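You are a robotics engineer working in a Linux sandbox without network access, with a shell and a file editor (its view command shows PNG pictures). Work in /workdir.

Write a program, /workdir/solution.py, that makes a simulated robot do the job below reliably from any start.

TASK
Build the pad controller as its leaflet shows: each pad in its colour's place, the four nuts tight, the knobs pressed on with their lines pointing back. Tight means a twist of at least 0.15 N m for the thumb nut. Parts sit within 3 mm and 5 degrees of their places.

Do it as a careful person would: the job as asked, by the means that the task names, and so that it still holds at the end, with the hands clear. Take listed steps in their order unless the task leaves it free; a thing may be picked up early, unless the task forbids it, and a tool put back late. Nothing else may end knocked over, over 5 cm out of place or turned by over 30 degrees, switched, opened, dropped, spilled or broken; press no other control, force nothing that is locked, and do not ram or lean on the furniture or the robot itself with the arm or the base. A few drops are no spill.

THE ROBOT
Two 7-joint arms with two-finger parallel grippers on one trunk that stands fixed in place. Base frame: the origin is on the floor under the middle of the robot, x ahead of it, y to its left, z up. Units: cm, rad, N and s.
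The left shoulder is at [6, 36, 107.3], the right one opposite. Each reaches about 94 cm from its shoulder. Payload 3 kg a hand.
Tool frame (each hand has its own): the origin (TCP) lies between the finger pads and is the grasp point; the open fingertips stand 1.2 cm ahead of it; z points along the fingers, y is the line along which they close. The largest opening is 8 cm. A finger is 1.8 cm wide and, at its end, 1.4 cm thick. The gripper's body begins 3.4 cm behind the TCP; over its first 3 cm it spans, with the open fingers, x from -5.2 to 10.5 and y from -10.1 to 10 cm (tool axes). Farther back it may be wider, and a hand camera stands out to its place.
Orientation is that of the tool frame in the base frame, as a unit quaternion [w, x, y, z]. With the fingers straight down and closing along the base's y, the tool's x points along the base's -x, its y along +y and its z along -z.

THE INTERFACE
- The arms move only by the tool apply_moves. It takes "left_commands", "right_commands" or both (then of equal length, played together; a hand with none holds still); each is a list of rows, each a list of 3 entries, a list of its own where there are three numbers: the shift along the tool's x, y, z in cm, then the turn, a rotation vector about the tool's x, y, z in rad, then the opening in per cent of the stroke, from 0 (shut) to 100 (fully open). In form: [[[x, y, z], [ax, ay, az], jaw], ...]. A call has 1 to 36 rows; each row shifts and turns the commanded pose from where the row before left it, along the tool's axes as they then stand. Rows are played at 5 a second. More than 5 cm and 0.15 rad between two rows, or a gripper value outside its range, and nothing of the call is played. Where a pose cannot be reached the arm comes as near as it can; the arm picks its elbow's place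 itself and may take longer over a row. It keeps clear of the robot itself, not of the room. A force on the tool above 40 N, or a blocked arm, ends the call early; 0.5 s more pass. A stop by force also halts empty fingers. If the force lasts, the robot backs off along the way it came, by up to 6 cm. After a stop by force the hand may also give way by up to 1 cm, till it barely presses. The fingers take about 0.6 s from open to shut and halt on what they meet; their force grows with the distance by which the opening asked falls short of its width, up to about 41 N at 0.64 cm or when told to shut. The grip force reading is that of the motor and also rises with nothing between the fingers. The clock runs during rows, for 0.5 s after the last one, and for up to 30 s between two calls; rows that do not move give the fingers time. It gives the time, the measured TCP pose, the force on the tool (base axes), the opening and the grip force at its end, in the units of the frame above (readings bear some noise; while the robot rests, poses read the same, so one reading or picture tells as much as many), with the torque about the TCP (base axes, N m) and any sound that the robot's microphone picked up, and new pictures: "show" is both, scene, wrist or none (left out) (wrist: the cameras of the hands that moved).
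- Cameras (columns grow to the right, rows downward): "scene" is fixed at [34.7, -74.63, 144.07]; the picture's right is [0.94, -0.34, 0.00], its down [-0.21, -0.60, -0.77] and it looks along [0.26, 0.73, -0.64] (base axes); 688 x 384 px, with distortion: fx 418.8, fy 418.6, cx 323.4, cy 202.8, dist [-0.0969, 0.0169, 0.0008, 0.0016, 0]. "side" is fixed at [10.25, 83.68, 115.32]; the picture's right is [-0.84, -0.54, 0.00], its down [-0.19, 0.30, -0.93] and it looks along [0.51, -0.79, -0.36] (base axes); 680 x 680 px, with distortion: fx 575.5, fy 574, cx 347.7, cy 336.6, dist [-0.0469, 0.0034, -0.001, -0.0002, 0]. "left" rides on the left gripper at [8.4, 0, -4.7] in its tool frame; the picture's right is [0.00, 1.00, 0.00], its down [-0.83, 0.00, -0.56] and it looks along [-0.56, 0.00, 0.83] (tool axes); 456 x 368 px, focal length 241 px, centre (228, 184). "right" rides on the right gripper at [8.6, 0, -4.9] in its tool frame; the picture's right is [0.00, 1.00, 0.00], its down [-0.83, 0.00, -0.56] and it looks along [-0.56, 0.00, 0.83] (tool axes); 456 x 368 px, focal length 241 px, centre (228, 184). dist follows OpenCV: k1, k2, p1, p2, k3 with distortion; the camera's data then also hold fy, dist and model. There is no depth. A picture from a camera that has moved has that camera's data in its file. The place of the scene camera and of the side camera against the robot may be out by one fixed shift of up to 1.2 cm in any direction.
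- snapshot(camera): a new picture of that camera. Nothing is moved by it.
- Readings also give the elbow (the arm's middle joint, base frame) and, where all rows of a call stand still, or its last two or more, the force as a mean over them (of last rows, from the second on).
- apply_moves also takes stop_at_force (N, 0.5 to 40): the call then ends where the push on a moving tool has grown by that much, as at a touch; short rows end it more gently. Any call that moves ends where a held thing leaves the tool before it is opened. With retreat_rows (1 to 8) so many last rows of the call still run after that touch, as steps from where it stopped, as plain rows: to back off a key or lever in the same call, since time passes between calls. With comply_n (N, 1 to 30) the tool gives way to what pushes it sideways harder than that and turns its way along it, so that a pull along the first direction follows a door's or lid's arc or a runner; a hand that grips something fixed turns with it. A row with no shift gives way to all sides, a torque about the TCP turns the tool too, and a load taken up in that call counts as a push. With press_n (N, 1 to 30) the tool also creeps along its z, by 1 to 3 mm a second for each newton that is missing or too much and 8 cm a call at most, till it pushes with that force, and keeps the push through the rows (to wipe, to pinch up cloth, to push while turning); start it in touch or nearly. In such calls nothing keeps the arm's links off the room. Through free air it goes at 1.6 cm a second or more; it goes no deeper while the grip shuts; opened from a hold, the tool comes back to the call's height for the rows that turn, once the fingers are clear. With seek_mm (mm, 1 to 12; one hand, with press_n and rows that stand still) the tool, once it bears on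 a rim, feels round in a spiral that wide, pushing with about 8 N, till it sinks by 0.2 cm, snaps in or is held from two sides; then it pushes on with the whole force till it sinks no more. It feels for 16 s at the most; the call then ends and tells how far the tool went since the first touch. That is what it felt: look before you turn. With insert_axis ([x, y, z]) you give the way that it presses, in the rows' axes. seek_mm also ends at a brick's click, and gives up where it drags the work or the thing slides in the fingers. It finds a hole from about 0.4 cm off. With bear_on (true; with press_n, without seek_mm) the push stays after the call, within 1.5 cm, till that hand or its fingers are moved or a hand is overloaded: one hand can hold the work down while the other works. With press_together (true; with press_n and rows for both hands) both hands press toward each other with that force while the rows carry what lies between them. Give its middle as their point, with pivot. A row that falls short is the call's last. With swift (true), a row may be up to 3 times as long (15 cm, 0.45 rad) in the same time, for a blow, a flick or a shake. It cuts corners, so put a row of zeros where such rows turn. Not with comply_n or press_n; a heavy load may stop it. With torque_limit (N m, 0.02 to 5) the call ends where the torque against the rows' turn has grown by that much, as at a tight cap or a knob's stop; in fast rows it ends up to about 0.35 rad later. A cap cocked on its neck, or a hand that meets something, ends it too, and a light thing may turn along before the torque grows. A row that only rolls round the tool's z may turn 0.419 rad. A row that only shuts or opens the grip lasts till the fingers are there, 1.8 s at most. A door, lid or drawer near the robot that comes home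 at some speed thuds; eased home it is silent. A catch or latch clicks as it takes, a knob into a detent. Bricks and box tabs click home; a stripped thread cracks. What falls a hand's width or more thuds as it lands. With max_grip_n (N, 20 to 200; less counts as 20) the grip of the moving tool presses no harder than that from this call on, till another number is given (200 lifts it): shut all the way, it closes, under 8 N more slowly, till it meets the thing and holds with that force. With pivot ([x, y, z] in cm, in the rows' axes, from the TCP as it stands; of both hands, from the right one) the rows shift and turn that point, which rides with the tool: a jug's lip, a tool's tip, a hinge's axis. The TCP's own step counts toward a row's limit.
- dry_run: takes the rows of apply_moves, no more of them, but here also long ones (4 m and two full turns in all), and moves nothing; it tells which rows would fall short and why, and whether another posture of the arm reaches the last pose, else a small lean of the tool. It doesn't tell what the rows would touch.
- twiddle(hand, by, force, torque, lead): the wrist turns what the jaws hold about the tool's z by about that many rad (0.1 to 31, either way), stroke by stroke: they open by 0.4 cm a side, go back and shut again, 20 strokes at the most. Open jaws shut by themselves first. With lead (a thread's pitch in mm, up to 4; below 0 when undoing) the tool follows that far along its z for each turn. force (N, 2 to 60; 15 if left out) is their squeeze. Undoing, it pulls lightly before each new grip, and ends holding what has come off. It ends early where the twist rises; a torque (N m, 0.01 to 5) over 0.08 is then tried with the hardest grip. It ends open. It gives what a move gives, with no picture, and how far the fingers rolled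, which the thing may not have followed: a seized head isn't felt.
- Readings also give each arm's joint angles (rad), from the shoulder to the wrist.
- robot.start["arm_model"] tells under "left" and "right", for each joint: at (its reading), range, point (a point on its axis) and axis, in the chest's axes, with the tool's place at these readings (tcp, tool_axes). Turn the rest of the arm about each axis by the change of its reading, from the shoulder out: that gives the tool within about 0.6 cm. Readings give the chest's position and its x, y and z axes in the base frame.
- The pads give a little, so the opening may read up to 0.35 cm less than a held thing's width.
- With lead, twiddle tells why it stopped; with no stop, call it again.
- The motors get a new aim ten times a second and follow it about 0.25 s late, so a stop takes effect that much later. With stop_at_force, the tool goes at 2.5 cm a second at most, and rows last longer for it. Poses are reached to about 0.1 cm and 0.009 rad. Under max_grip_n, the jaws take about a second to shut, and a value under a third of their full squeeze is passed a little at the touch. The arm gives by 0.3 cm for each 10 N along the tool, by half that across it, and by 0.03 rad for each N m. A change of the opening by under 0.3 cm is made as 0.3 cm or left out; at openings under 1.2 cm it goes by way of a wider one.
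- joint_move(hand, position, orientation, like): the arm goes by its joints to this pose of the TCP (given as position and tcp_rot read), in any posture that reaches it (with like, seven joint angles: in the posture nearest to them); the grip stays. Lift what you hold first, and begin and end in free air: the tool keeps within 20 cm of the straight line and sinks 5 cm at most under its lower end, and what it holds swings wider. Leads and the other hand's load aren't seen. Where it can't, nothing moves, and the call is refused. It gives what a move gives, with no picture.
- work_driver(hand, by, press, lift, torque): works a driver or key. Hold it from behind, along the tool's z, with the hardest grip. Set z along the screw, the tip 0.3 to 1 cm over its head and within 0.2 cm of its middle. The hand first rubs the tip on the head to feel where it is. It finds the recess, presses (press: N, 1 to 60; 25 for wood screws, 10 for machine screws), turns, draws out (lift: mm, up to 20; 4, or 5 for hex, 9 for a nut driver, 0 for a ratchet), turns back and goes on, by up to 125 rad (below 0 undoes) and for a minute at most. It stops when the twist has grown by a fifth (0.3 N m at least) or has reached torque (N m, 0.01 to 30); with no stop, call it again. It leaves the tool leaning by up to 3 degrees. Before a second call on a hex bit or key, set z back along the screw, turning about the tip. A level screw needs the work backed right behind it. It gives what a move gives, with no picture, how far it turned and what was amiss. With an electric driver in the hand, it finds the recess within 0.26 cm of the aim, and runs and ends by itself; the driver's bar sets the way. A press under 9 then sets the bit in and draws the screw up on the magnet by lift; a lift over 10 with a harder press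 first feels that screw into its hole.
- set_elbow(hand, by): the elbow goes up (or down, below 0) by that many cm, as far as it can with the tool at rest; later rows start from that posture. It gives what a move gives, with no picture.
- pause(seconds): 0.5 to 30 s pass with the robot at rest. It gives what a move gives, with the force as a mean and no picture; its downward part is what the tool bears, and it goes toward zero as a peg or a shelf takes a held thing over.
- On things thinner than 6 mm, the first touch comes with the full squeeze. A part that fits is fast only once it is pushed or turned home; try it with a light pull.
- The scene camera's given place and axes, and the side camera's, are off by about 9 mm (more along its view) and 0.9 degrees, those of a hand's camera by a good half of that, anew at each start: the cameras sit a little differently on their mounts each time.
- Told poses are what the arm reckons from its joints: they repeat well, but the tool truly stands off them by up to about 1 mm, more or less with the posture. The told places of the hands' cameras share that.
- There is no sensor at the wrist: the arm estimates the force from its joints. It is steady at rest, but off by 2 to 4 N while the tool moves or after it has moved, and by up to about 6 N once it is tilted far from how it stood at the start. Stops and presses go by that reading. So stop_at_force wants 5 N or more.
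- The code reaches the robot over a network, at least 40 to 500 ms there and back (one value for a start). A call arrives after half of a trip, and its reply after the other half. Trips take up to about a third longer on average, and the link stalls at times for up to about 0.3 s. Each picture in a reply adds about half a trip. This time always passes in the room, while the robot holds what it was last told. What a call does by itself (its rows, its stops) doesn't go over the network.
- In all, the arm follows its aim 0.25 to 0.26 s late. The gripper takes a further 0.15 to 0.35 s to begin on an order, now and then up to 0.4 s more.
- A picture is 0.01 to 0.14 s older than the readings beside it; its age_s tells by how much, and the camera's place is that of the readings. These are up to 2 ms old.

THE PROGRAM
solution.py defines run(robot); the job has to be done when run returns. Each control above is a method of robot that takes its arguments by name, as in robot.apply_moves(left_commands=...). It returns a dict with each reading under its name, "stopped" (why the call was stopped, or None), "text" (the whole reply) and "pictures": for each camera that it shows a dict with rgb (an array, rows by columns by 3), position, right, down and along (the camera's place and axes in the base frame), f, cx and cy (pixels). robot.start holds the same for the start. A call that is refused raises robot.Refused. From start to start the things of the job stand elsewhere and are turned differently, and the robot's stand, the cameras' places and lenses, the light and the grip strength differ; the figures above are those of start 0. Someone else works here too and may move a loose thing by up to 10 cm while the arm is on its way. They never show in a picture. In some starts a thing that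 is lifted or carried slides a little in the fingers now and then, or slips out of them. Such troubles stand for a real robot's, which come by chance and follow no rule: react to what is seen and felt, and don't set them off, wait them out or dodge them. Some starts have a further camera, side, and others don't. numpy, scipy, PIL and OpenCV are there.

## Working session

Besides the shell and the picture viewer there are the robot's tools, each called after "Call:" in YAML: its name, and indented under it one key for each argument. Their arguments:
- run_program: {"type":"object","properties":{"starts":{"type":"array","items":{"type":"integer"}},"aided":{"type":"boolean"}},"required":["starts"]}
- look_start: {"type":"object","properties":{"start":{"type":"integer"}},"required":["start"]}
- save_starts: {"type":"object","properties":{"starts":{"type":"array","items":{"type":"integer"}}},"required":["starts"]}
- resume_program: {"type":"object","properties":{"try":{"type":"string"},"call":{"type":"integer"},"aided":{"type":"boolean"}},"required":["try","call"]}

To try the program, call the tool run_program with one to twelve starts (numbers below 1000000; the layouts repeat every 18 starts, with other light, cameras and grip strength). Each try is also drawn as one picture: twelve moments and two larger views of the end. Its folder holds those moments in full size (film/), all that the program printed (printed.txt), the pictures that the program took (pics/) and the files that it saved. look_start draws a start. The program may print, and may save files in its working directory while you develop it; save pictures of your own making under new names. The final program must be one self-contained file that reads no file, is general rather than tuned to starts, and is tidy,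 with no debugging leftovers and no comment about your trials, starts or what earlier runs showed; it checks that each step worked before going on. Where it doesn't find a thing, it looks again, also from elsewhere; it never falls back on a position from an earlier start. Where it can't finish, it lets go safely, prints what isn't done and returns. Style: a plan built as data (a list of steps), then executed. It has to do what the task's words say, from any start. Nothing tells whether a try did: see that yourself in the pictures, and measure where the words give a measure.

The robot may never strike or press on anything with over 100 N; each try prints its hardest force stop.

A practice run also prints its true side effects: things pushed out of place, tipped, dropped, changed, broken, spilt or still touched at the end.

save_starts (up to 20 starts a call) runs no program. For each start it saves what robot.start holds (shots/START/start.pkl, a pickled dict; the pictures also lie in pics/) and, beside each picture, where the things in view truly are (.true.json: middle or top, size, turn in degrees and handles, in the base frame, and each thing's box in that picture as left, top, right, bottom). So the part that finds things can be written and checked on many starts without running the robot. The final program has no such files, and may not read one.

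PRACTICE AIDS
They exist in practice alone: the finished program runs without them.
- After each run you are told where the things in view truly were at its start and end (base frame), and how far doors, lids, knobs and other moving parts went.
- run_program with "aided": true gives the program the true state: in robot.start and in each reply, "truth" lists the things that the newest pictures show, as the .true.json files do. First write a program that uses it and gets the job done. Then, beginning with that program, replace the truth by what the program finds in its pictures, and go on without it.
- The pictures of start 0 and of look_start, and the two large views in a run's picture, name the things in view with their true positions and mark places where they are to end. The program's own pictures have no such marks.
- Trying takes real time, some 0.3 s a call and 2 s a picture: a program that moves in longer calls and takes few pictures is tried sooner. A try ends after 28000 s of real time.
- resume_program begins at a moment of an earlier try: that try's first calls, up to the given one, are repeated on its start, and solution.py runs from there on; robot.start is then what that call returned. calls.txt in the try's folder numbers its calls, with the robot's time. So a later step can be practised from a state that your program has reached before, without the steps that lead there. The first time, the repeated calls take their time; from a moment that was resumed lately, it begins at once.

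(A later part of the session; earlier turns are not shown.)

```bash
cd /workdir && cat src/g_job.py
```

```text
# ---------------------------------------------------------------- the steps of the job

class Builder(Worker):
    def __init__(self, robot):
        super().__init__(robot)
        self.done = set()  # the goals of the plan that have been reached
        self.overview = []  # the first pictures
        self.order = None  # the pads' colours, pocket by pocket
        self.trestles = {}  # where the sheets lay at first
        self.fallen = []  # the small parts that have been lost, where they were last known
        self.stray = set()  # the sheets that have been let go where they don't belong
        self.snags = []  # the places on a stray sheet at which the fingers have failed to close

    def survey(self, _):
        """Finds everything, and learns how the hands' cameras sit."""
        scene, pictures = self.scene, []
        for hand in self.hands:
            hand.go(moved(hand.aim, [0, 0, max(0, hand.home[2, 3] - hand.aim[2, 3])]), hand.home)
        for views in (SURVEY, SECOND_SURVEY):
            pictures += self.sweep(views)
            for hand in self.hands:
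                hand.lens.gains = white_balance([picture for picture in pictures if picture.lens is hand.lens])
            heights = {"base": FLOOR_HEIGHT, **{name: TRESTLE_HEIGHT + THICKNESS[name] for name in THICKNESS}}
            matches = {name: match_stencil(name, pictures, TABLE + height) for name, height in heights.items()}
            if min(score for _, score in matches.values()) > 0.55:
                break
        else:
            raise Trouble("base, board and plate aren't all to be found")
        scene.poses = {name: pose for name, (pose, _) in matches.items()}
        self.take_stock(pictures)
        for hand in self.hands:
            pictures.append(self.calibrate(hand, pictures))
        base = fit(SHAPES["base"], scene.poses["base"], pictures, LEVEL, (6, 4, 3, 2), tone=hues).pose
        scene.poses["base"] = facing_front(base, pictures)
        self.take_stock(pictures)
        self.overview, self.trestles = pictures, {name: scene.poses[name] for name in THICKNESS}

    def take_stock(self, pictures):
        scene = self.scene
        scene.low[:] = False
        scene.note(pictures, first=True)
        scene.loose = [part for part in scene.loose if scene.ground(part.place) == TABLE]
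        places = np.vstack([part.place for part in scene.loose if not part.doubts] + scene.solids())
        self.safe, scene.front = BENCH.outline(places), places[:, 0].min()

    def calibrate(self, hand, earlier):
        """Fits the camera's place on its mount, and the table's height, on the sheet that lies nearest."""
        name = min(THICKNESS, key=lambda name: apart(self.scene.poses[name][:3, 3], hand.shoulder))
        for _ in range(3):
            pictures = [self.look(hand, self.scene.poses[name][:3, 3], 27, -0.45, -1.2 * hand.side)]
            pose = match_stencil(name, pictures, self.scene.poses[name][2, 3])[0]
            self.scene.poses[name] = pose = fit(SHAPES[name], pose, pictures, LEVEL, (10, 8, 6, 4)).pose
            for yaw in (-3.0, -1.5, 0.0):
                self.travel(hand, tool_pose(pose[:3, 3] + [0, 0, 6], yaw * hand.side))
                pictures.append(hand.picture())
            hand.lens.error = np.zeros(6)
            found = fit(SHAPES[name], pose, pictures, UPRIGHT, (16, 12, 10, 8, 6, 4, 3, 2, 1.5), calibrate=True)
            if found.share > 0.8:
                rise = TABLE + TRESTLE_HEIGHT + THICKNESS[name] - found.pose[2, 3]
                self.scene.poses[name] = moved(found.pose, [0, 0, rise])
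                hand.rise, hand.aim = hand.rise + rise, moved(hand.aim, [0, 0, rise])
                for picture in earlier + pictures:
                    picture.tool = moved(picture.tool, [0, 0, rise * (picture.lens is hand.lens)])
                return pictures[0]
        raise Trouble(f"the {hand.name} camera couldn't be calibrated")

    def read_leaflet(self, _):
        base = self.scene.poses["base"]
        votes = Counter(order for picture in self.overview for order in leaflet_orders(picture, base))
        for x, y in product((6, -6, 16, -16), (15, 22)):
            if votes and votes.most_common(1)[0][1] >= max(2, 0.7 * votes.total()):
                self.order = votes.most_common(1)[0][0]
                return
            target = carry(base, [x, y, 2])
            picture = self.look(self.nearest_hand(target), target, 27, 0, yaw_of(base) + np.pi / 2)
            votes.update(leaflet_orders(picture, base))
        raise Trouble("the leaflet can't be read")

    def measure(self, hand):
        """Measures where the base and what lies on it stand, as this hand sees it."""
        scene = self.scene
        name = ["base", *scene.laid][-1]
        for _ in range(2):
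            pose = scene.poses[name]
            pictures = [self.look(hand, pose[:3, 3], 23, -0.15, yaw_of(pose) + np.pi / 2 + turned)
                        for turned in (-0.7, 0, 0.7)]
            hidden, tone = scene.solids_on(name), hues if name == "base" else np.asarray
            found = fit(SHAPES[name], pose, pictures, LEVEL, (8, 6, 4, 3, 2), hidden, tone=tone)
            if found.share > (0.42 if name == "base" else 0.6):
                scene.set_pose(name, found.pose)
                if name != "plate":
                    studs = fit(stud_shape(1.1, 2.1), moved(found.pose, [0, 0, -SEAT.get(name, 0)]), pictures, LEVEL,
                                (3, 2, 1.5), tone=dimmed)
                    scene.poses["base"] = studs.pose if studs.share > 0.6 else scene.poses["base"]
                return pictures
            match = match_stencil(name, pictures, pose[2, 3])[0]
            scene.set_pose(name, level_pose(*match[:3, 3], yaw_of(pose) + wrap(yaw_of(match) - yaw_of(pose), np.pi)))
        raise Trouble(f"the {name} isn't to be found")

    def within_reach(self, base, spare):
        """Whether each part can be fitted by a hand if the base stands there."""
        scene = self.scene
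        carriers = [self.nearest_hand(scene.poses[name][:3, 3]) for name in THICKNESS if name not in scene.laid]
        places = carry(base, [(*spot, 1) for spot in STUDS + SHAFTS + POCKETS])
        room = BENCH.read(BENCH.clearance(scene.relief().heights > 20), places).min()
        return (all(hand.reaches(base[:3, 3], spare) for hand in carriers) and room > 8.5 + spare
                and all(any(hand.reaches(place, spare) for hand in self.hands) for place in places))

    def draw_base(self, _):
        """Where the base stands too far off, clears the table before it and draws it near by its front studs."""
        scene = self.scene
        for _ in range(3):
            base = scene.poses["base"]
            if self.within_reach(base, 0):
                return
            pull = next((pull for pull in np.arange(1, 22, 0.5)
                         if self.within_reach(base @ level_pose(0, -pull, 0), 0.8)), 22)
            self.clear(carry(base, box((0, -pull / 2 - 1), (14.8, 8.6 + pull / 2), 0, 0)))
            self.measure(self.hands[0])
            self.drag(pull)
            self.measure(self.hands[0])
        raise Trouble("the base is out of reach")

    def clear(self, area):
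        """Moves the parts that lie before the base out of this area."""
        scene, self.kept_clear = self.scene, BENCH.outline(area)
        middle, checked = carry(scene.poses["base"], [0, -12, 0]), False
        for _ in range(20):
            parts = [part for part in scene.loose if part.doubts < 2 and BENCH.read(self.kept_clear, part.solid()).any()
                     and carry(inverse(scene.poses["base"]), part.place)[1] < -6]
            if parts:
                hand, checked = self.nearest_hand(parts[0].place), False
                if self.examine(hand, parts[0]):
                    self.pick(hand, parts[0])
                    self.set_aside(hand, hand)
            elif checked:
                return
            else:
                scene.note([self.look(self.nearest_hand(middle), middle, 30)])
                checked = True
        raise Trouble("the table before the base couldn't be cleared")

    def drag(self, pull):
        base = self.scene.poses["base"]
        holds = [base @ tool_pose([*stud, 2.4], yaw) for stud, yaw in zip(STUDS[2:], (0, np.pi))]
        for hand, hold in zip(self.hands, holds):
            hand.jaw = 3.0
            self.travel(hand, moved(hold, [0, 0, 3]), alone=hand is self.hands[0])
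        try:
            for hand, hold in zip(self.hands, holds):
                if not hand.play(hold, step=0.5, rest=1, stop_at_force=12):
                    raise Trouble("the fingers met something beside a stud")
            for hand in self.hands:
                hand.set_jaw(0, max_grip_n=200)
            if any(not 0.25 < hand.width < 0.7 for hand in self.hands):
                raise Trouble("the fingers didn't close on the studs")
            for _ in range(4):
                move_together(self.hands, -pull / 4 * base[:3, 1], 0.7)
                if any(np.linalg.norm(hand.miss(hand.aim)[:3]) > 0.5 for hand in self.hands):
                    break
            self.scene.set_pose("base", moved(base, [*(self.hands[0].pose - holds[0])[:2, 3], 0]))
        finally:
            for hand in self.hands:
                hand.release(3.0)
            self.kept_clear[:] = False

    def locate_sheet(self, hand, name):
        """Finds a sheet on its trestle or, failing that, wherever and however it lies."""
        scene, shape = self.scene, SHAPES[name]
        pictures = [self.look(hand, scene.poses[name][:3, 3], 27, -0.4)]
        found = fit(shape, scene.poses[name], pictures, LEVEL, (8, 6, 4, 3, 2))
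        for _ in range(0 if found.share > 0.75 and name not in self.stray else 3):
            pose = match_stencil(name, pictures[-2:], TABLE + 2.5)[0]
            pictures = [self.look(hand, pose[:3, 3], 29, lean, hand.easy_yaw(pose[:3, 3]) + turned)
                        for lean, turned in ((-0.3, -1.2), (-0.3, 1.2), (-0.6, 0))]
            pose = match_stencil(name, pictures[-1:], TABLE + 2.5)[0]
            starts = [nudged(pose, [0, 0, rise, *tilt, 0]) for rise in (-1.5, 0, 1.5)
                      for tilt in ((0, 0), (0.2, 0), (-0.2, 0), (0, 0.12), (0, -0.12))]
            found = best_of(fit(shape, start, pictures, ANY, (14, 10, 8, 6, 4, 3, 2)) for start in starts)
            if found.share > 0.55:
                break
        if found.share <= 0.55:
            raise Trouble(f"the {name} isn't to be found")
        scene.poses[name] = found.pose

    def pick_sheet(self, hand, name, goal):
        """Takes a sheet by a rib between two of its pockets or windows, so that it can be brought to the goal."""
        scene = self.scene
        height, width = {"board": (1.23, 0.97), "plate": (0.8, 1.19)}[name]
        relief, choices = scene.relief(name), []
        for (rib, yaw), turned in product(RIBS if name in self.stray else RIBS[:1], (0, np.pi)):
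            grip = tool_pose([*rib, height], yaw + turned)
            cost = self.choose(hand, [Choice(0, goal @ grip, 2)], relief).cost
            cost += 0.5 * np.hypot(*rib) + 6 * sum(apart(rib, snag) < 1 for snag in self.snags)
            choices.append(Choice(cost, scene.poses[name] @ grip, 2.25))
        grip = self.choose(hand, choices, relief)
        held, hand.jaw = inverse(grip.pose) @ scene.poses[name], grip.opening
        self.travel(hand, nudged(grip.pose, [0, 0, -3.5, 0, 0, 0]))
        found = fit(SHAPES[name], scene.poses[name], [hand.picture()], UPRIGHT, (8, 6, 4, 3, 2))
        if found.share < 0.5:
            raise Trouble(f"the {name} isn't as it was seen")
        scene.poses[name], pose = found.pose, found.pose @ inverse(held)
        hand.settle(nudged(pose, [0, 0, height - 1.8, 0, 0, 0]), 0.1)
        hand.lower(moved(pose, [0, 0, -0.25 * (name == "board")]), 0.35)
        hand.ease_off(0.12 * (name == "board"))
        hand.set_jaw(0, max_grip_n=200)
        if abs(hand.width - width) > 0.25:
            hand.release(grip.opening)
            self.stray.add(name)
            self.snags.append(inverse(held)[:2, 3])
            raise Trouble(f"the fingers didn't close on the {name}")
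        held[2, 3] = (inverse(hand.pose) @ found.pose)[2, 3]
        hand.load = Load(name, held, hand.width)
        self.stray.discard(name)
        self.snags.clear()
        hand.go(moved(hand.aim, [0, 0, 2.5 if scene.is_on_base(pose[:3, 3], 10) else 1]), step=0.3, rest=0)

    def check_sheet_in_hand(self, hand):
        picture, load = hand.picture(), hand.load
        starts = [nudged(picture.tool @ load.pose, [0, 0, -slide, 0, 0, 0]) for slide in (0, 0.4)]
        found = best_of(fit(SHAPES[load.name], start, [picture], ANY, (10, 7, 5, 3, 2)) for start in starts)
        if found.share < 0.6:
            raise Trouble(f"the {load.name} isn't in the fingers as it should be")
        hand.load = load._replace(pose=inverse(picture.tool) @ found.pose)

    def put_back(self, hand):
        """Lays the sheet that the hand holds on its trestle."""
        name = hand.load.name
        pose = self.trestles[name] @ inverse(hand.load.pose)
        self.travel(hand, moved(pose, [0, 0, 1.5]))
        hand.lower(moved(pose, [0, 0, -0.2]), 0.35)
        self.scene.poses[name] = self.trestles[name]
        hand.release(hand.width + 0.6)

    def lay_sheet(self, name):
        scene = self.scene
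        hand = self.nearest_hand(self.trestles[name][:3, 3])
        self.check_pads(list(scene.mounted), self.measure(hand))
        self.locate_sheet(hand, name)
        seat = scene.seat_of(name)
        self.pick_sheet(hand, name, seat)
        over = 2.45 + THICKNESS[name] + SEAT["board"] * (name == "plate") - SEAT[name]
        self.travel(hand, moved(seat @ inverse(hand.load.pose), [0, 0, over + 1.0]))
        self.check_sheet_in_hand(hand)
        pose = seat @ inverse(hand.load.pose)
        hand.settle(moved(pose, [0, 0, over + 0.15]))
        # A sheet drops the last bit of the way: the fingertips would meet the pads, or pinch the board on the floor.
        pose[2, 3] = scene.poses["board"][2, 3] + KINDS["red"].height + TIP if name == "plate" else pose[2, 3] + 0.2
        for radius in (0.08, 0.13, 0.18, 0.24):
            if hand.lower(moved(pose, [0, 0, -0.05])) < 0.25:
                break
            hand.wiggle(pose, radius, radius / 16)
        scene.poses[name] = hand.pose @ hand.load.pose
        self.stray.add(name)
        hand.release(hand.width + 0.6)
        pictures = [hand.picture(), self.look(hand, seat[:3, 3], 20, -0.1, yaw_of(seat) + np.pi / 2 + 0.7)]
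        found = fit(SHAPES[name], seat, pictures, ANY, (12, 8, 5, 3, 2))
        if found.share < 0.6 or not self.accept_sheet(name, found.pose):
            raise Trouble(f"the {name} doesn't lie flat on the base")

    def is_seated(self, name, pose, aside, above):
        """Whether a sheet at this pose has no corner farther than that from where it belongs."""
        rim = box((0, 0), SHEET, 0, 0)
        return (abs(carry(pose, rim) - carry(self.scene.seat_of(name), rim)) < [aside, aside, above]).all()

    def ease_down(self, name):
        """Presses lightly on the ends of a sheet that hangs on the studs or the pads, the higher end first."""
        pose = self.scene.poses[name]
        for place in sorted(carry(pose, [(-10.6, 0, TIP), (10.6, 0, TIP)]), key=lambda place: -place[2]):
            hand = self.hand_for(place)
            goal = self.choose(hand, [Choice(0, tool_pose(place, yaw_of(pose) + yaw), 0) for yaw in (0, np.pi)]).pose
            hand.jaw = 0.0
            self.travel(hand, moved(goal, [0, 0, 1.5]))
            goal[2, 3] = self.scene.seat_of(name)[2, 3] + TIP
            for radius in (0.15, 0.3):
                if hand.lower(moved(goal, [0, 0, -0.1])) > 0.2:
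                    hand.wiggle(goal, radius, 0.0)
            hand.lower(moved(goal, [0, 0, -0.5]), lag=0.4)
            hand.release(0.0)

    def accept_sheet(self, name, pose):
        """Takes a sheet as laid if, at this pose, it lies flat in its seat."""
        seat = self.scene.seat_of(name)
        if not self.is_seated(name, pose, 1.5, 0.3):
            return False
        self.scene.poses[name] = level_pose(*pose[:2, 3], seat[2, 3], yaw_of(pose))
        self.scene.laid.append(name)
        self.stray.discard(name)
        self.done.add(name)
        return True

    def bring_over(self, hand, spot, height, yaws):
        """Holds the part over its spot on the top sheet; returns the pose that the part is to have there."""
        scene, name = self.scene, self.scene.laid[-1]
        poses = [scene.poses[name] @ level_pose(*spot, 0, yaw) @ inverse(hand.load.pose) for yaw in yaws]
        pose = self.choose(hand, [Choice(0, pose, hand.width + 0.3) for pose in poses]).pose
        target = inverse(scene.poses[name]) @ pose @ hand.load.pose
        self.travel(hand, moved(pose, [0, 0, height]))
        picture = hand.picture()
        self.check_in_hand(hand, picture)
        hidden = [carry(picture.tool, load_solid(hand.load)), *scene.solids_on(name)]
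        found = fit(SHAPES[name], scene.poses[name], [picture], UPRIGHT, (8, 6, 4, 3, 2), hidden)
        if found.share < 0.5 or abs(found.pose[2, 3] - scene.poses[name][2, 3]) > 0.3:
            raise Trouble(f"the {name} isn't where it was")
        scene.set_pose(name, found.pose)
        return found.pose @ target

    def check_in_hand(self, hand, picture):
        """Sees how far the part has slid in the fingers, and how a knob's line points."""
        name, pose = hand.load.name, picture.tool @ hand.load.pose
        starts = [Part(name, moved(pose, [0, 0, -slide])) for slide in (0, 0.3, 0.6, 0.9)]
        found = best_of(fit_part(start, [picture], (4, 3, 2), (2, 5) if name == "knob" else (2,)) for start in starts)
        if found.share > 0.5:
            line = fit_part(Part(name, found.pose), [picture], (3, 2)).pose if name == "knob" else pose
            pose = swung(pose, np.r_[0, 0, (found.pose - pose)[2, 3], 0, 0, yaw_of(line) - yaw_of(pose)])
            hand.load = hand.load._replace(pose=inverse(picture.tool) @ pose)

    def fit_on(self, hand, target, over, rest):
        """Lowers the held part from a height over its target till it rests no more than that far above it."""
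        hand.settle(moved(target @ inverse(hand.load.pose), [0, 0, over]))
        for radius in (0.12, 0.2, 0.3, None):
            if hand.lower(moved(target @ inverse(hand.load.pose), [0, 0, -0.1]), 0.35) < rest + 0.1:
                return
            self.check_in_hand(hand, hand.picture())
            if (hand.pose @ hand.load.pose)[2, 3] < target[2, 3] + rest:
                return
            if radius:
                hand.wiggle(target @ inverse(hand.load.pose), radius, 0.03)
        raise Trouble(f"the {called(hand.load.name)} doesn't go into its place")

    def inspect(self, hand, spot):
        """Looks at the nut or knob on a spot from two sides; returns how high it stands over the plate."""
        scene, part = self.scene, self.scene.mounted[spot]
        plate, easy, pictures = scene.poses["plate"], hand.easy_yaw(part.place), []
        hand.jaw = 4.0
        for turned in sorted((-1.5, 1.5), key=lambda turned: abs(easy + turned - hand.split(hand.aim)[6])):
            self.travel(hand, tool_pose(carry(plate, [*spot, 6]), easy + turned))
            pictures.append(hand.picture())
        starts = [Part(part.name, plate @ level_pose(*spot, rise)) for rise in (0, 0.5)]
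        found = best_of(fit_part(start, pictures, (8, 6, 4, 3, 2), UPRIGHT) for start in starts)
        if found.share < 0.45 or scene.pin_under(Part(part.name, found.pose)) != spot:
            self.fallen.append(scene.mounted.pop(spot))
            raise Trouble(f"the {part.name} isn't in its place")
        part.pose = found.pose
        return found.pose[2, 3] - plate[2, 3]

    def check_pads(self, pockets, pictures):
        """Makes sure that the pads' colours show where their tops should be."""
        for pocket in pockets:
            pad = self.scene.mounted[pocket]
            top = carry(pad.pose, corners(*[np.linspace(-1.25, 1.25, 11)] * 2, (1.5,)))
            shown = np.hstack([sample(np.uint8(part_masks(picture)[pad.name]), picture.project(top)[None])
                               [sample(picture.free(), picture.project(top)[None]) > 0] for picture in pictures])
            if shown.sum() < 0.88 * len(shown):
                self.fallen.append(self.scene.mounted.pop(pocket))
                self.done.discard(pocket)
                raise Trouble(f"a {pad.name} pad doesn't sit in its pocket")

    def seat_pad(self, pocket):
        scene, colour = self.scene, self.order[POCKETS.index(pocket)]
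        neighbours = [np.subtract(spot, pocket) for spot in scene.mounted if apart(spot, pocket) < 5]
        hemmed_in = all(any(abs(step[axis]) > 1 for step in neighbours) for axis in (0, 1))
        hand = self.fetch(colour, carry(scene.poses["board"], [*pocket, 0]), 0.8 if hemmed_in else GRIP_HEIGHT)
        pad = Part(colour, self.bring_over(hand, pocket, 2.7, around(4)))
        self.fit_on(hand, pad.pose, 1.65 if neighbours else 0.9, 0.17)
        hand.load, width, across = None, hand.width, hand.aim[:3, 1]
        crowd = sum(scene.poses["board"][:3, :2] @ step @ across for step in neighbours)
        if abs(crowd) > 2:  # one finger stands between two pads, so the hand gives way as it opens
            hand.set_jaw(width + 0.4)
            hand.play(moved(hand.aim, -0.2 * np.sign(crowd) * across))
        hand.release(width + 0.8)
        scene.mounted[pocket] = pad
        self.check_pads([pocket], [hand.picture()])

    def stroke(self, hand, place, by, grip):
        """Takes the nut whose foot is at this place afresh, and turns it on; the fingers slip once it is tight."""
        pose = tool_pose(place + [0, 0, 0.45 + TIP], hand.easy_yaw(place) + by / 2)
        hand.set_jaw(2.6)
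        hand.roll(hand.split(hand.aim)[6] - hand.split(pose)[6])
        hand.go(pose, step=0.8)
        hand.set_jaw(0, max_grip_n=grip)
        if abs(hand.width - KINDS["nut"].width) > 0.25:
            hand.release(2.6)
            raise Trouble("the fingers didn't close on the nut")
        hand.roll(by)

    def screw_nut(self, stud):
        scene = self.scene
        seat = carry(scene.poses["plate"], [*stud, 0])
        if stud not in scene.mounted:
            hand = self.fetch("nut", seat)
            nut = Part("nut", self.bring_over(hand, stud, 2.6, around(24)))
            self.fit_on(hand, nut.pose, 1.45, 0.75)
            scene.mounted[stud] = nut
            hand.release(2.8)
        hand = self.hand_for(seat)
        rise = self.inspect(hand, stud)
        seat[:2] = scene.mounted[stud].place[:2]
        for height in np.arange(np.clip(rise, 0, 0.55), -0.08, -PITCH * 4.6 / (2 * np.pi)):
            self.stroke(hand, seat + [0, 0, max(0, height)], 4.6, 20)
        hand.set_jaw(2.6, max_grip_n=200)
        tight = any(hand.twiddle(6, force=25, lead=10 * PITCH, torque=0.17) for _ in range(3))
        self.stroke(hand, seat, 1.6, 38)
        hand.release(2.8)
        if self.inspect(hand, stud) > 0.25 or not tight:
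            raise Trouble("the nut isn't tight")

    def retake_knob(self, shaft):
        """Takes hold of a knob that stands on its shaft."""
        hand = self.hand_for(self.scene.mounted[shaft].place)
        self.inspect(hand, shaft)
        knob = self.scene.mounted[shaft].pose
        grips = [Choice(0, tool_pose(carry(knob, [0, 0, 0.5 + TIP]), yaw), 2.8) for yaw in around(24)]
        hand.jaw, pose = 2.8, self.choose(hand, grips).pose
        self.travel(hand, moved(pose, [0, 0, 2.5]))
        hand.go(pose, step=0.5)
        hand.set_jaw(0, max_grip_n=200)
        if abs(hand.width - KINDS["knob"].width) > 0.3:
            hand.release(2.8)
            raise Trouble("the fingers didn't close on the knob")
        hand.load = Load("knob", inverse(hand.pose) @ knob, hand.width)
        return hand

    def press_knob(self, shaft):
        scene = self.scene
        if shaft in scene.mounted:
            hand, forces = self.retake_knob(shaft), [0]
        else:
            hand, forces = self.fetch("knob", carry(scene.poses["plate"], [*shaft, 0])), [29, 33]
            self.fit_on(hand, moved(self.bring_over(hand, shaft, 2.8, [0]), [0, 0, 0.13]), 1.6, 0.4)
        scene.mounted.pop(shaft, None)
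        for force in forces:
            if hand.press(force) or hand.tug():
                scene.mounted[shaft] = Part("knob", hand.pose @ hand.load.pose)
                return hand.release(3.0)
        raise Trouble("the knob isn't fast on its shaft")

    def unload(self, hand):
        """Takes note of what the hand has dropped, or puts down what it holds."""
        if hand.has_dropped():
            name, pose, hand.load = hand.load.name, hand.pose @ hand.load.pose, None
            if name in KINDS:
                self.fallen.append(Part(name, pose))
            else:
                self.scene.poses[name] = pose
                self.stray.add(name)
        if hand.pose[2, 3] < TABLE + 6.5:
            hand.play(moved(hand.aim, [0, 0, np.clip(TABLE + 8 - hand.aim[2, 3], 0, 3)]), step=0.7)
        if hand.load and hand.load.name in KINDS:
            self.set_aside(hand, hand)
        elif hand.load:
            self.put_back(hand)

    def recover(self):
        """Frees the hands, and sees to whatever has fallen, has moved or lies where it doesn't belong."""
        for hand in self.hands:
            self.unload(hand)
        while self.fallen:
            part = self.fallen[-1]
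            self.retrieve(self.nearest_hand(part.place), part.name, part.place)
            self.fallen.pop()
        for name in list(self.stray):
            hand = self.nearest_hand(self.trestles[name][:3, 3])
            self.locate_sheet(hand, name)
            if self.is_seated(name, self.scene.poses[name], 0.5, 1.3):
                self.ease_down(name)
                self.locate_sheet(hand, name)
            if not self.accept_sheet(name, self.scene.poses[name]):
                self.pick_sheet(hand, name, self.trestles[name])
                self.put_back(hand)
        if self.scene.laid:
            self.measure(self.nearest_hand(self.scene.poses["base"][:3, 3]))

    def withdraw(self):
        """Leaves the hands empty and clear."""
        for hand, _ in product(self.hands, range(3)):
            with suppress(Trouble, hand.robot.Refused):
                self.unload(hand)
                self.park(hand)


Step = namedtuple("Step", "title action goal")
PLAN = [
    Step("find the parts", Builder.survey, "survey"),
    Step("read the leaflet", Builder.read_leaflet, "leaflet"),
    Step("bring the base within reach", Builder.draw_base, "base"),
    Step("lay the board on the base", Builder.lay_sheet, "board"),
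    *(Step(f"seat pad {index + 1}", Builder.seat_pad, POCKETS[index]) for index in (0, 1, 2, 3, 4, 6, 7, 5)),
    Step("lay the face plate over the pads", Builder.lay_sheet, "plate"),
    *(Step(f"tighten nut {index + 1}", Builder.screw_nut, STUDS[index]) for index in (0, 3, 1, 2)),
    *(Step(f"press on knob {index + 1}", Builder.press_knob, shaft) for index, shaft in enumerate(SHAFTS)),
]


def run(robot):
    builder, failures, troubled = Builder(robot), Counter(), False
    while (pending := [step for step in PLAN if step.goal not in builder.done]) and failures[pending[0].goal] < 8:
        step = pending[0]
        try:
            if troubled:
                builder.recover()
            else:
                step.action(builder, step.goal)
                builder.done.add(step.goal)
            troubled = False
        except (Trouble, robot.Refused) as trouble:
            print(f"{step.title}: {trouble}")
            failures[step.goal] += 1
            troubled = True
    builder.withdraw()
    print("Not done: " + "; ".join(step.title for step in pending) if pending else "The controller is built.")
```

```bash
cd /workdir && cat src/c_hand.py && cat ex20.py && cat mk.sh
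```

```text
# ---------------------------------------------------------------- the hands

class Trouble(Exception):
    """A step has gone wrong."""


class Shortfall(Trouble):
    """An arm couldn't follow a move."""


def called(name):
    return f"{name} pad" if name in PADS else name


Load = namedtuple("Load", "name pose width")  # what a hand holds: its pose in the tool's frame, and the grip's width


class Hand:
    def __init__(self, robot, name):
        self.robot, self.name = robot, name
        self.side = 1 if name == "left" else -1
        self.shoulder = np.array(robot.start["chest position"]) + [6, 36 * self.side, 0]
        self.home = tool_pose([35, 53 * self.side, TABLE + 31])
        self.lens, self.rise, self.load = Lens(np.zeros(6), np.ones(3)), 0.0, None
        self.missed = []  # poses that the arm has failed to reach
        self.read(robot.start)
        self.aim, self.jaw, self.posture = self.pose, 8.0, self.joints

    def read(self, reply):
        axes = Rotation.from_quat(np.roll(reply[f"{self.name}_tcp_rot"], -1)).as_matrix()
        self.pose = pose_of(np.add(reply[f"{self.name}_position"], [0, 0, self.rise]), axes)
        self.width, self.force = reply[f"{self.name}_width"], np.array(reply[f"{self.name}_wrist_force"])
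        self.joints, self.reply = list(reply[f"{self.name}_joint angles"]), reply

    def is_wound(self):
        """Whether the arm has drifted into a posture with its shoulder turned over."""
        return max(abs(self.joints[0]), abs(self.joints[2])) > 2.1

    def has_dropped(self):
        return self.load is not None and self.width < self.load.width - 0.45

    def easy_yaw(self, place):
        """The yaw at which the wrist is in the middle of its range."""
        return np.arctan2(place[1] - self.shoulder[1], place[0] - self.shoulder[0]) - WRIST_OFFSET * self.side

    def split(self, pose):
        """A tool pose as place, tilt and yaw, the yaw counted through the wrist's range."""
        axis = np.cross([0, 0, -1], pose[:3, 2])
        tilt = unit(axis) * np.arctan2(np.linalg.norm(axis), -pose[2, 2])
        easy = self.easy_yaw(pose[:3, 3])
        return np.r_[pose[:3, 3], tilt, easy + wrap(yaw_of(turn(-tilt) @ pose[:3, :3]) - easy)]

    def between(self, start, end, share):
        now = (1 - share) * self.split(start) + share * self.split(end)
        return pose_of(now[:3], turn(now[3:6]) @ tool_pose(now[:3], now[6])[:3, :3])

    def strain(self, pose):
        """By how many cm a pose lies beyond the arm's easy reach."""
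        wrist = pose[:3, 3] - 21.5 * pose[:3, 2] - self.shoulder
        stretch = np.linalg.norm(wrist - 8.8 * unit(wrist - (wrist @ pose[:3, 2]) * pose[:3, 2]))
        twist = abs(self.split(pose)[6] - self.easy_yaw(pose[:3, 3]))
        gaps = [abs(pose - other) for other in self.missed]
        failures = sum(gap[:3, 3].max() < 4 and gap[:3, :3].max() < 0.3 for gap in gaps)
        return max(0.0, stretch - 68.7, 25 - stretch, 20 * (twist - 2.65), -self.side * wrist[1] - 63) + 0.1 * failures

    def reaches(self, place, spare=0.0):
        """Whether the fingers can take something at this place from straight above."""
        out = np.r_[spare * unit(np.subtract(place[:2], self.shoulder[:2])), 1.7]
        return self.strain(tool_pose(np.add(place, out), self.easy_yaw(place))) == 0

    def way(self, poses, step):
        """The poses of the rows that lead from the aim through the given poses."""
        for start, end in zip([self.aim, *poses], poses):
            span = self.split(end) - self.split(start)
            count = int(max(np.linalg.norm(span[:3]) / step, (np.linalg.norm(span[3:6]) + abs(span[6])) / 0.14)) + 1
            yield from (self.between(start, end, (row + 1) / count) for row in range(count))

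    def rows(self, poses, step):
        way = [self.aim, *self.way(poses, step)]
        changes = [inverse(before) @ after for before, after in zip(way, way[1:])]
        return [[change[:3, 3].tolist(), turn_vector(change[:3, :3]).tolist(), self.jaw / 0.08] for change in changes]

    def play(self, *poses, step=4.5, rest=0, slack=1.4, **options):
        """Moves the aim through the poses in straight lines; False where the move was stopped or fell short."""
        rows = self.rows([*poses] + [poses[-1]] * rest, step)
        for first in range(0, len(rows), 36):
            self.read(self.robot.apply_moves(**{f"{self.name}_commands": rows[first:first + 36]}, **options))
            if self.reply["stopped"]:
                break
        miss = self.miss(poses[-1])
        arrived = not self.reply["stopped"] and np.linalg.norm(miss[:3]) < slack and np.linalg.norm(miss[3:]) < 0.06
        self.aim = poses[-1] if arrived else self.pose
        if self.has_dropped():
            raise Trouble(f"the {called(self.load.name)} has slipped out of the fingers")
        return arrived

    def go(self, *poses, step=4.5, rest=1, **options):
        """A move through free air. What the tool misses at its end is made up for in the next move."""
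        if not self.play(*poses, step=step, rest=rest, **options):
            self.missed.append(poses[-1])
            kind = Trouble if self.reply["stopped"] else Shortfall
            raise kind(f"the {self.name} hand didn't get where it was sent")
        miss = 0.6 * self.miss(self.aim)
        self.aim = pose_of(self.aim[:3, 3] - miss[:3], turn(-miss[3:]) @ self.aim[:3, :3])

    def miss(self, pose):
        return np.r_[pose[:3, 3] - self.pose[:3, 3], turn_vector(pose[:3, :3] @ self.pose[:3, :3].T)]

    def settle(self, pose, near=0.035, step=1.0):
        """Goes to the pose and makes up for the joints' friction."""
        for _ in range(5):
            miss = self.miss(pose)
            if np.linalg.norm(miss[:2]) < near and abs(miss[2]) < 0.08 and abs(miss[3:]).max() < 0.0035:
                break
            self.go(pose, step=step)

    def lower(self, goal, stride=0.25, lag=0.15):
        """Feels its way straight down to the goal; returns the height over it at which the tool comes to rest."""
        while self.aim[2, 3] > goal[2, 3] + 0.01:
            aside = 0.4 * self.miss(goal)[:2]
            if not self.play(moved(self.aim, [*aside, -min(stride, self.aim[2, 3] - goal[2, 3])]), step=0.3, rest=1):
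                break
            if self.pose[2, 3] - self.aim[2, 3] > lag:
                break
        return self.pose[2, 3] - goal[2, 3]

    def wiggle(self, goal, radius, twist):
        """Circles round the goal's place under a light push, so that a hole finds its pin."""
        middle = moved(goal, [0, 0, self.pose[2, 3] - 0.22 - goal[2, 3]])
        swings = np.sin(np.linspace(0, np.pi, 30)) ** 0.5
        self.play(*(swung(middle, size * np.r_[radius * np.cos(angle), radius * np.sin(angle), 0, 0, 0,
                                               twist * np.sin(1.6 * angle)])
                    for size, angle in zip(swings, 0.7 * np.arange(30))), rest=1)

    def press(self, force):
        """Pushes straight down till something snaps home or the tool bears that force; whether it has snapped."""
        self.ease_off()
        idle = self.force[2]
        for _ in range(13):
            moving = self.play(moved(self.aim, [0, 0, -0.2]), rest=1, slack=3.5)
            snapped = "heard: snap" in self.reply["text"]
            if snapped or not moving or self.force[2] - idle > force:
                break
        self.ease_off()
        return snapped

    def tug(self):
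        """Pulls lightly upwards; whether what the fingers hold is fast."""
        start = self.aim
        for _ in range(4):
            self.play(moved(self.aim, [0, 0, 0.15]), rest=1)
            if self.aim[2, 3] - self.pose[2, 3] > 0.17:
                self.play(moved(start, [0, 0, -0.3]), rest=1)
                return True
        return False

    def unwind(self):
        """Draws the hand up and in, and takes it home, in the arm's first posture if there is a way to that."""
        if not self.play(moved(self.aim, [0, 0, 4]), step=1.5):
            self.centre_wrist(0.4)
            self.play(moved(self.aim, [0, 0, 4]), step=1.5)
        near = self.shoulder[:2] + 42 * unit(self.aim[:2, 3] - self.shoulder[:2])
        for pose in (pose_of([*near, TABLE + 22], self.aim[:3, :3]), self.home):
            self.play(pose, step=2.5)
            if self.pose[2, 3] < TABLE + 12:
                raise Trouble(f"the {self.name} arm is stuck")
            with suppress(self.robot.Refused):
                place = (self.home[:3, 3] - [0, 0, self.rise]).tolist()
                self.read(self.robot.joint_move(hand=self.name, position=place, orientation=[0, 0, 1, 0],
                                                like=self.posture))
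                self.aim = self.pose
                return

    def ease_off(self, lag=0.0):
        """Takes the push off the tool, but for that of an aim that much lower."""
        self.play(moved(self.aim, [0, 0, self.pose[2, 3] - self.aim[2, 3] - lag]))

    def set_jaw(self, opening, **options):
        self.jaw = float(np.clip(opening, 0, 8))
        self.play(self.aim, **options)

    def release(self, opening):
        """Opens the fingers and draws them back."""
        self.load = None
        self.set_jaw(opening)
        self.play(nudged(self.aim, [0, 0, -0.8, 0, 0, 0]), step=0.4)
        self.go(nudged(self.aim, [0, 0, -3.2, 0, 0, 0]), step=1.5)

    def roll(self, by):
        """Turns the tool briskly about its own axis, clockwise as seen from the wrist."""
        count = int(abs(by) / 0.4) + 1
        row = [[0, 0, 0], [0, 0, by / count], self.jaw / 0.08]
        self.read(self.robot.apply_moves(**{f"{self.name}_commands": [row] * count}))
        self.aim = nudged(self.aim, [0, 0, 0, 0, 0, by])
        if self.reply["stopped"] or abs(self.miss(self.aim)[5]) > 0.1:
            self.aim = self.pose
            raise Trouble(f"the {self.name} wrist didn't turn as far as it should")

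    def centre_wrist(self, most=np.pi):
        self.roll(np.clip(self.side * (self.joints[6] + WRIST_OFFSET), -most, most))

    def twiddle(self, by, **options):
        """Screws on what stands between the open fingers; whether the torque has been reached."""
        self.centre_wrist()
        self.read(self.robot.twiddle(hand=self.name, by=by, **options))
        self.aim, self.jaw, tight = self.pose, self.width, "rose to the torque" in self.reply["text"]
        self.centre_wrist()
        return tight

    def picture(self):
        self.play(self.aim, show="wrist")
        return Picture(self.reply["pictures"][self.name], self.lens, self.pose[:3, 3], self.width)


def view_pose(target, distance, yaw, lean):
    """The tool pose at which the camera looks at the target."""
    axes = tool_pose(target, yaw, lean)[:3, :3]
    return pose_of(target - axes @ (distance * LENS_AXES[:, 2] + MOUNT[:3, 3]), axes)


def move_together(hands, shift, step):
    """Shifts both hands alike."""
    rows = {f"{hand.name}_commands": hand.rows([moved(hand.aim, shift)] * 2, step) for hand in hands}
    reply = hands[0].robot.apply_moves(**rows)
    for hand in hands:
        hand.read(reply)
        hand.aim = hand.pose if reply["stopped"] else moved(hand.aim, shift)


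_grips=grips;SPIN=[0]
def grips(part,tips):
    for c in _grips(part,tips):
        if part.name=='knob':
            off=wrap(yaw_of(c.pose)-np.pi/2-yaw_of(part.pose));c=c._replace(cost=c.cost+5*abs(wrap(off-SPIN[0]))*(abs(off)<.3))
        yield c
def state(b,hand,tag):
    p=hand.picture();pl=yaw_of(b.scene.poses['plate'])
    T=[t for t in hand.reply['truth'] if 'knob' in t['name']];t=min(T,key=lambda t:apart(t['centre'],hand.pose[:3,3]),default=None)
    ty=None if t is None or apart(t['centre'],hand.pose[:3,3])>1.5 else (t['yaw'],t['foot_top_z'],t.get('tilt'))
    held=hand.load and round(np.degrees(yaw_of(hand.pose@hand.load.pose)),1)
    log('STATE',tag,'true',ty,'held',held,'tool',round(np.degrees(yaw_of(hand.pose)),1),'plate',round(np.degrees(pl),1),'w',hand.width,'T',hand.reply[hand.name+'_torque'])
def knob(b,shaft):
    scene=b.scene;SPIN[0]=[0.26,-0.26,0.26][SHAFTS.index(shaft)]
    hand=b.fetch('knob',carry(scene.poses['plate'],[*shaft,0]));state(b,hand,'picked')
    t=moved(b.bring_over(hand,shaft,2.8,[0]),[0,0,0.13]);state(b,hand,'over')
    b.fit_on(hand,t,1.6,0.4);state(b,hand,'on')
    s=hand.press(29);state(b,hand,f'pressed {s}')
    scene.mounted[shaft]=Part('knob',hand.pose@hand.load.pose);hand.release(3.0);state(b,hand,'released')
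    if shaft==SHAFTS[0]: b.inspect(hand,shaft);return
    hand=b.retake_knob(shaft);state(b,hand,'retaken')
    for k in range(3):
        hand.play(swung(hand.aim,np.r_[0,0,0,0,0,0.06]),rest=2);state(b,hand,'twist')
    hand.release(3.0);state(b,hand,'released');b.inspect(hand,shaft)
PLAN[4:]=[Step('plate',step('plate',Builder.lay_sheet),'plate')]+[Step('knob',step('knob',knob),s) for s in SHAFTS]
#!/bin/bash
# usage: [R=run:call] mk.sh [experiment.py]
cd /workdir; cat src/[a-y]_*.py exlib.py > solution.py
if [ -n "$R" ]; then python - >> solution.py <<EOP
import pickle,glob,zlib,base64
r,c="$R".split(':');d=pickle.load(open(glob.glob(f'runs/{r}*/debug.pk')[0],'rb'))['snap'][int(c)][1]
print(f"import zlib,base64\\nRESTORE.append(pickle.loads(zlib.decompress(base64.b64decode({base64.b64encode(zlib.compress(pickle.dumps(d)))}))));CALL[0]={c}")
EOP
fi
[ -n "$1" ] && cat $1 >> solution.py; python -m py_compile solution.py
```

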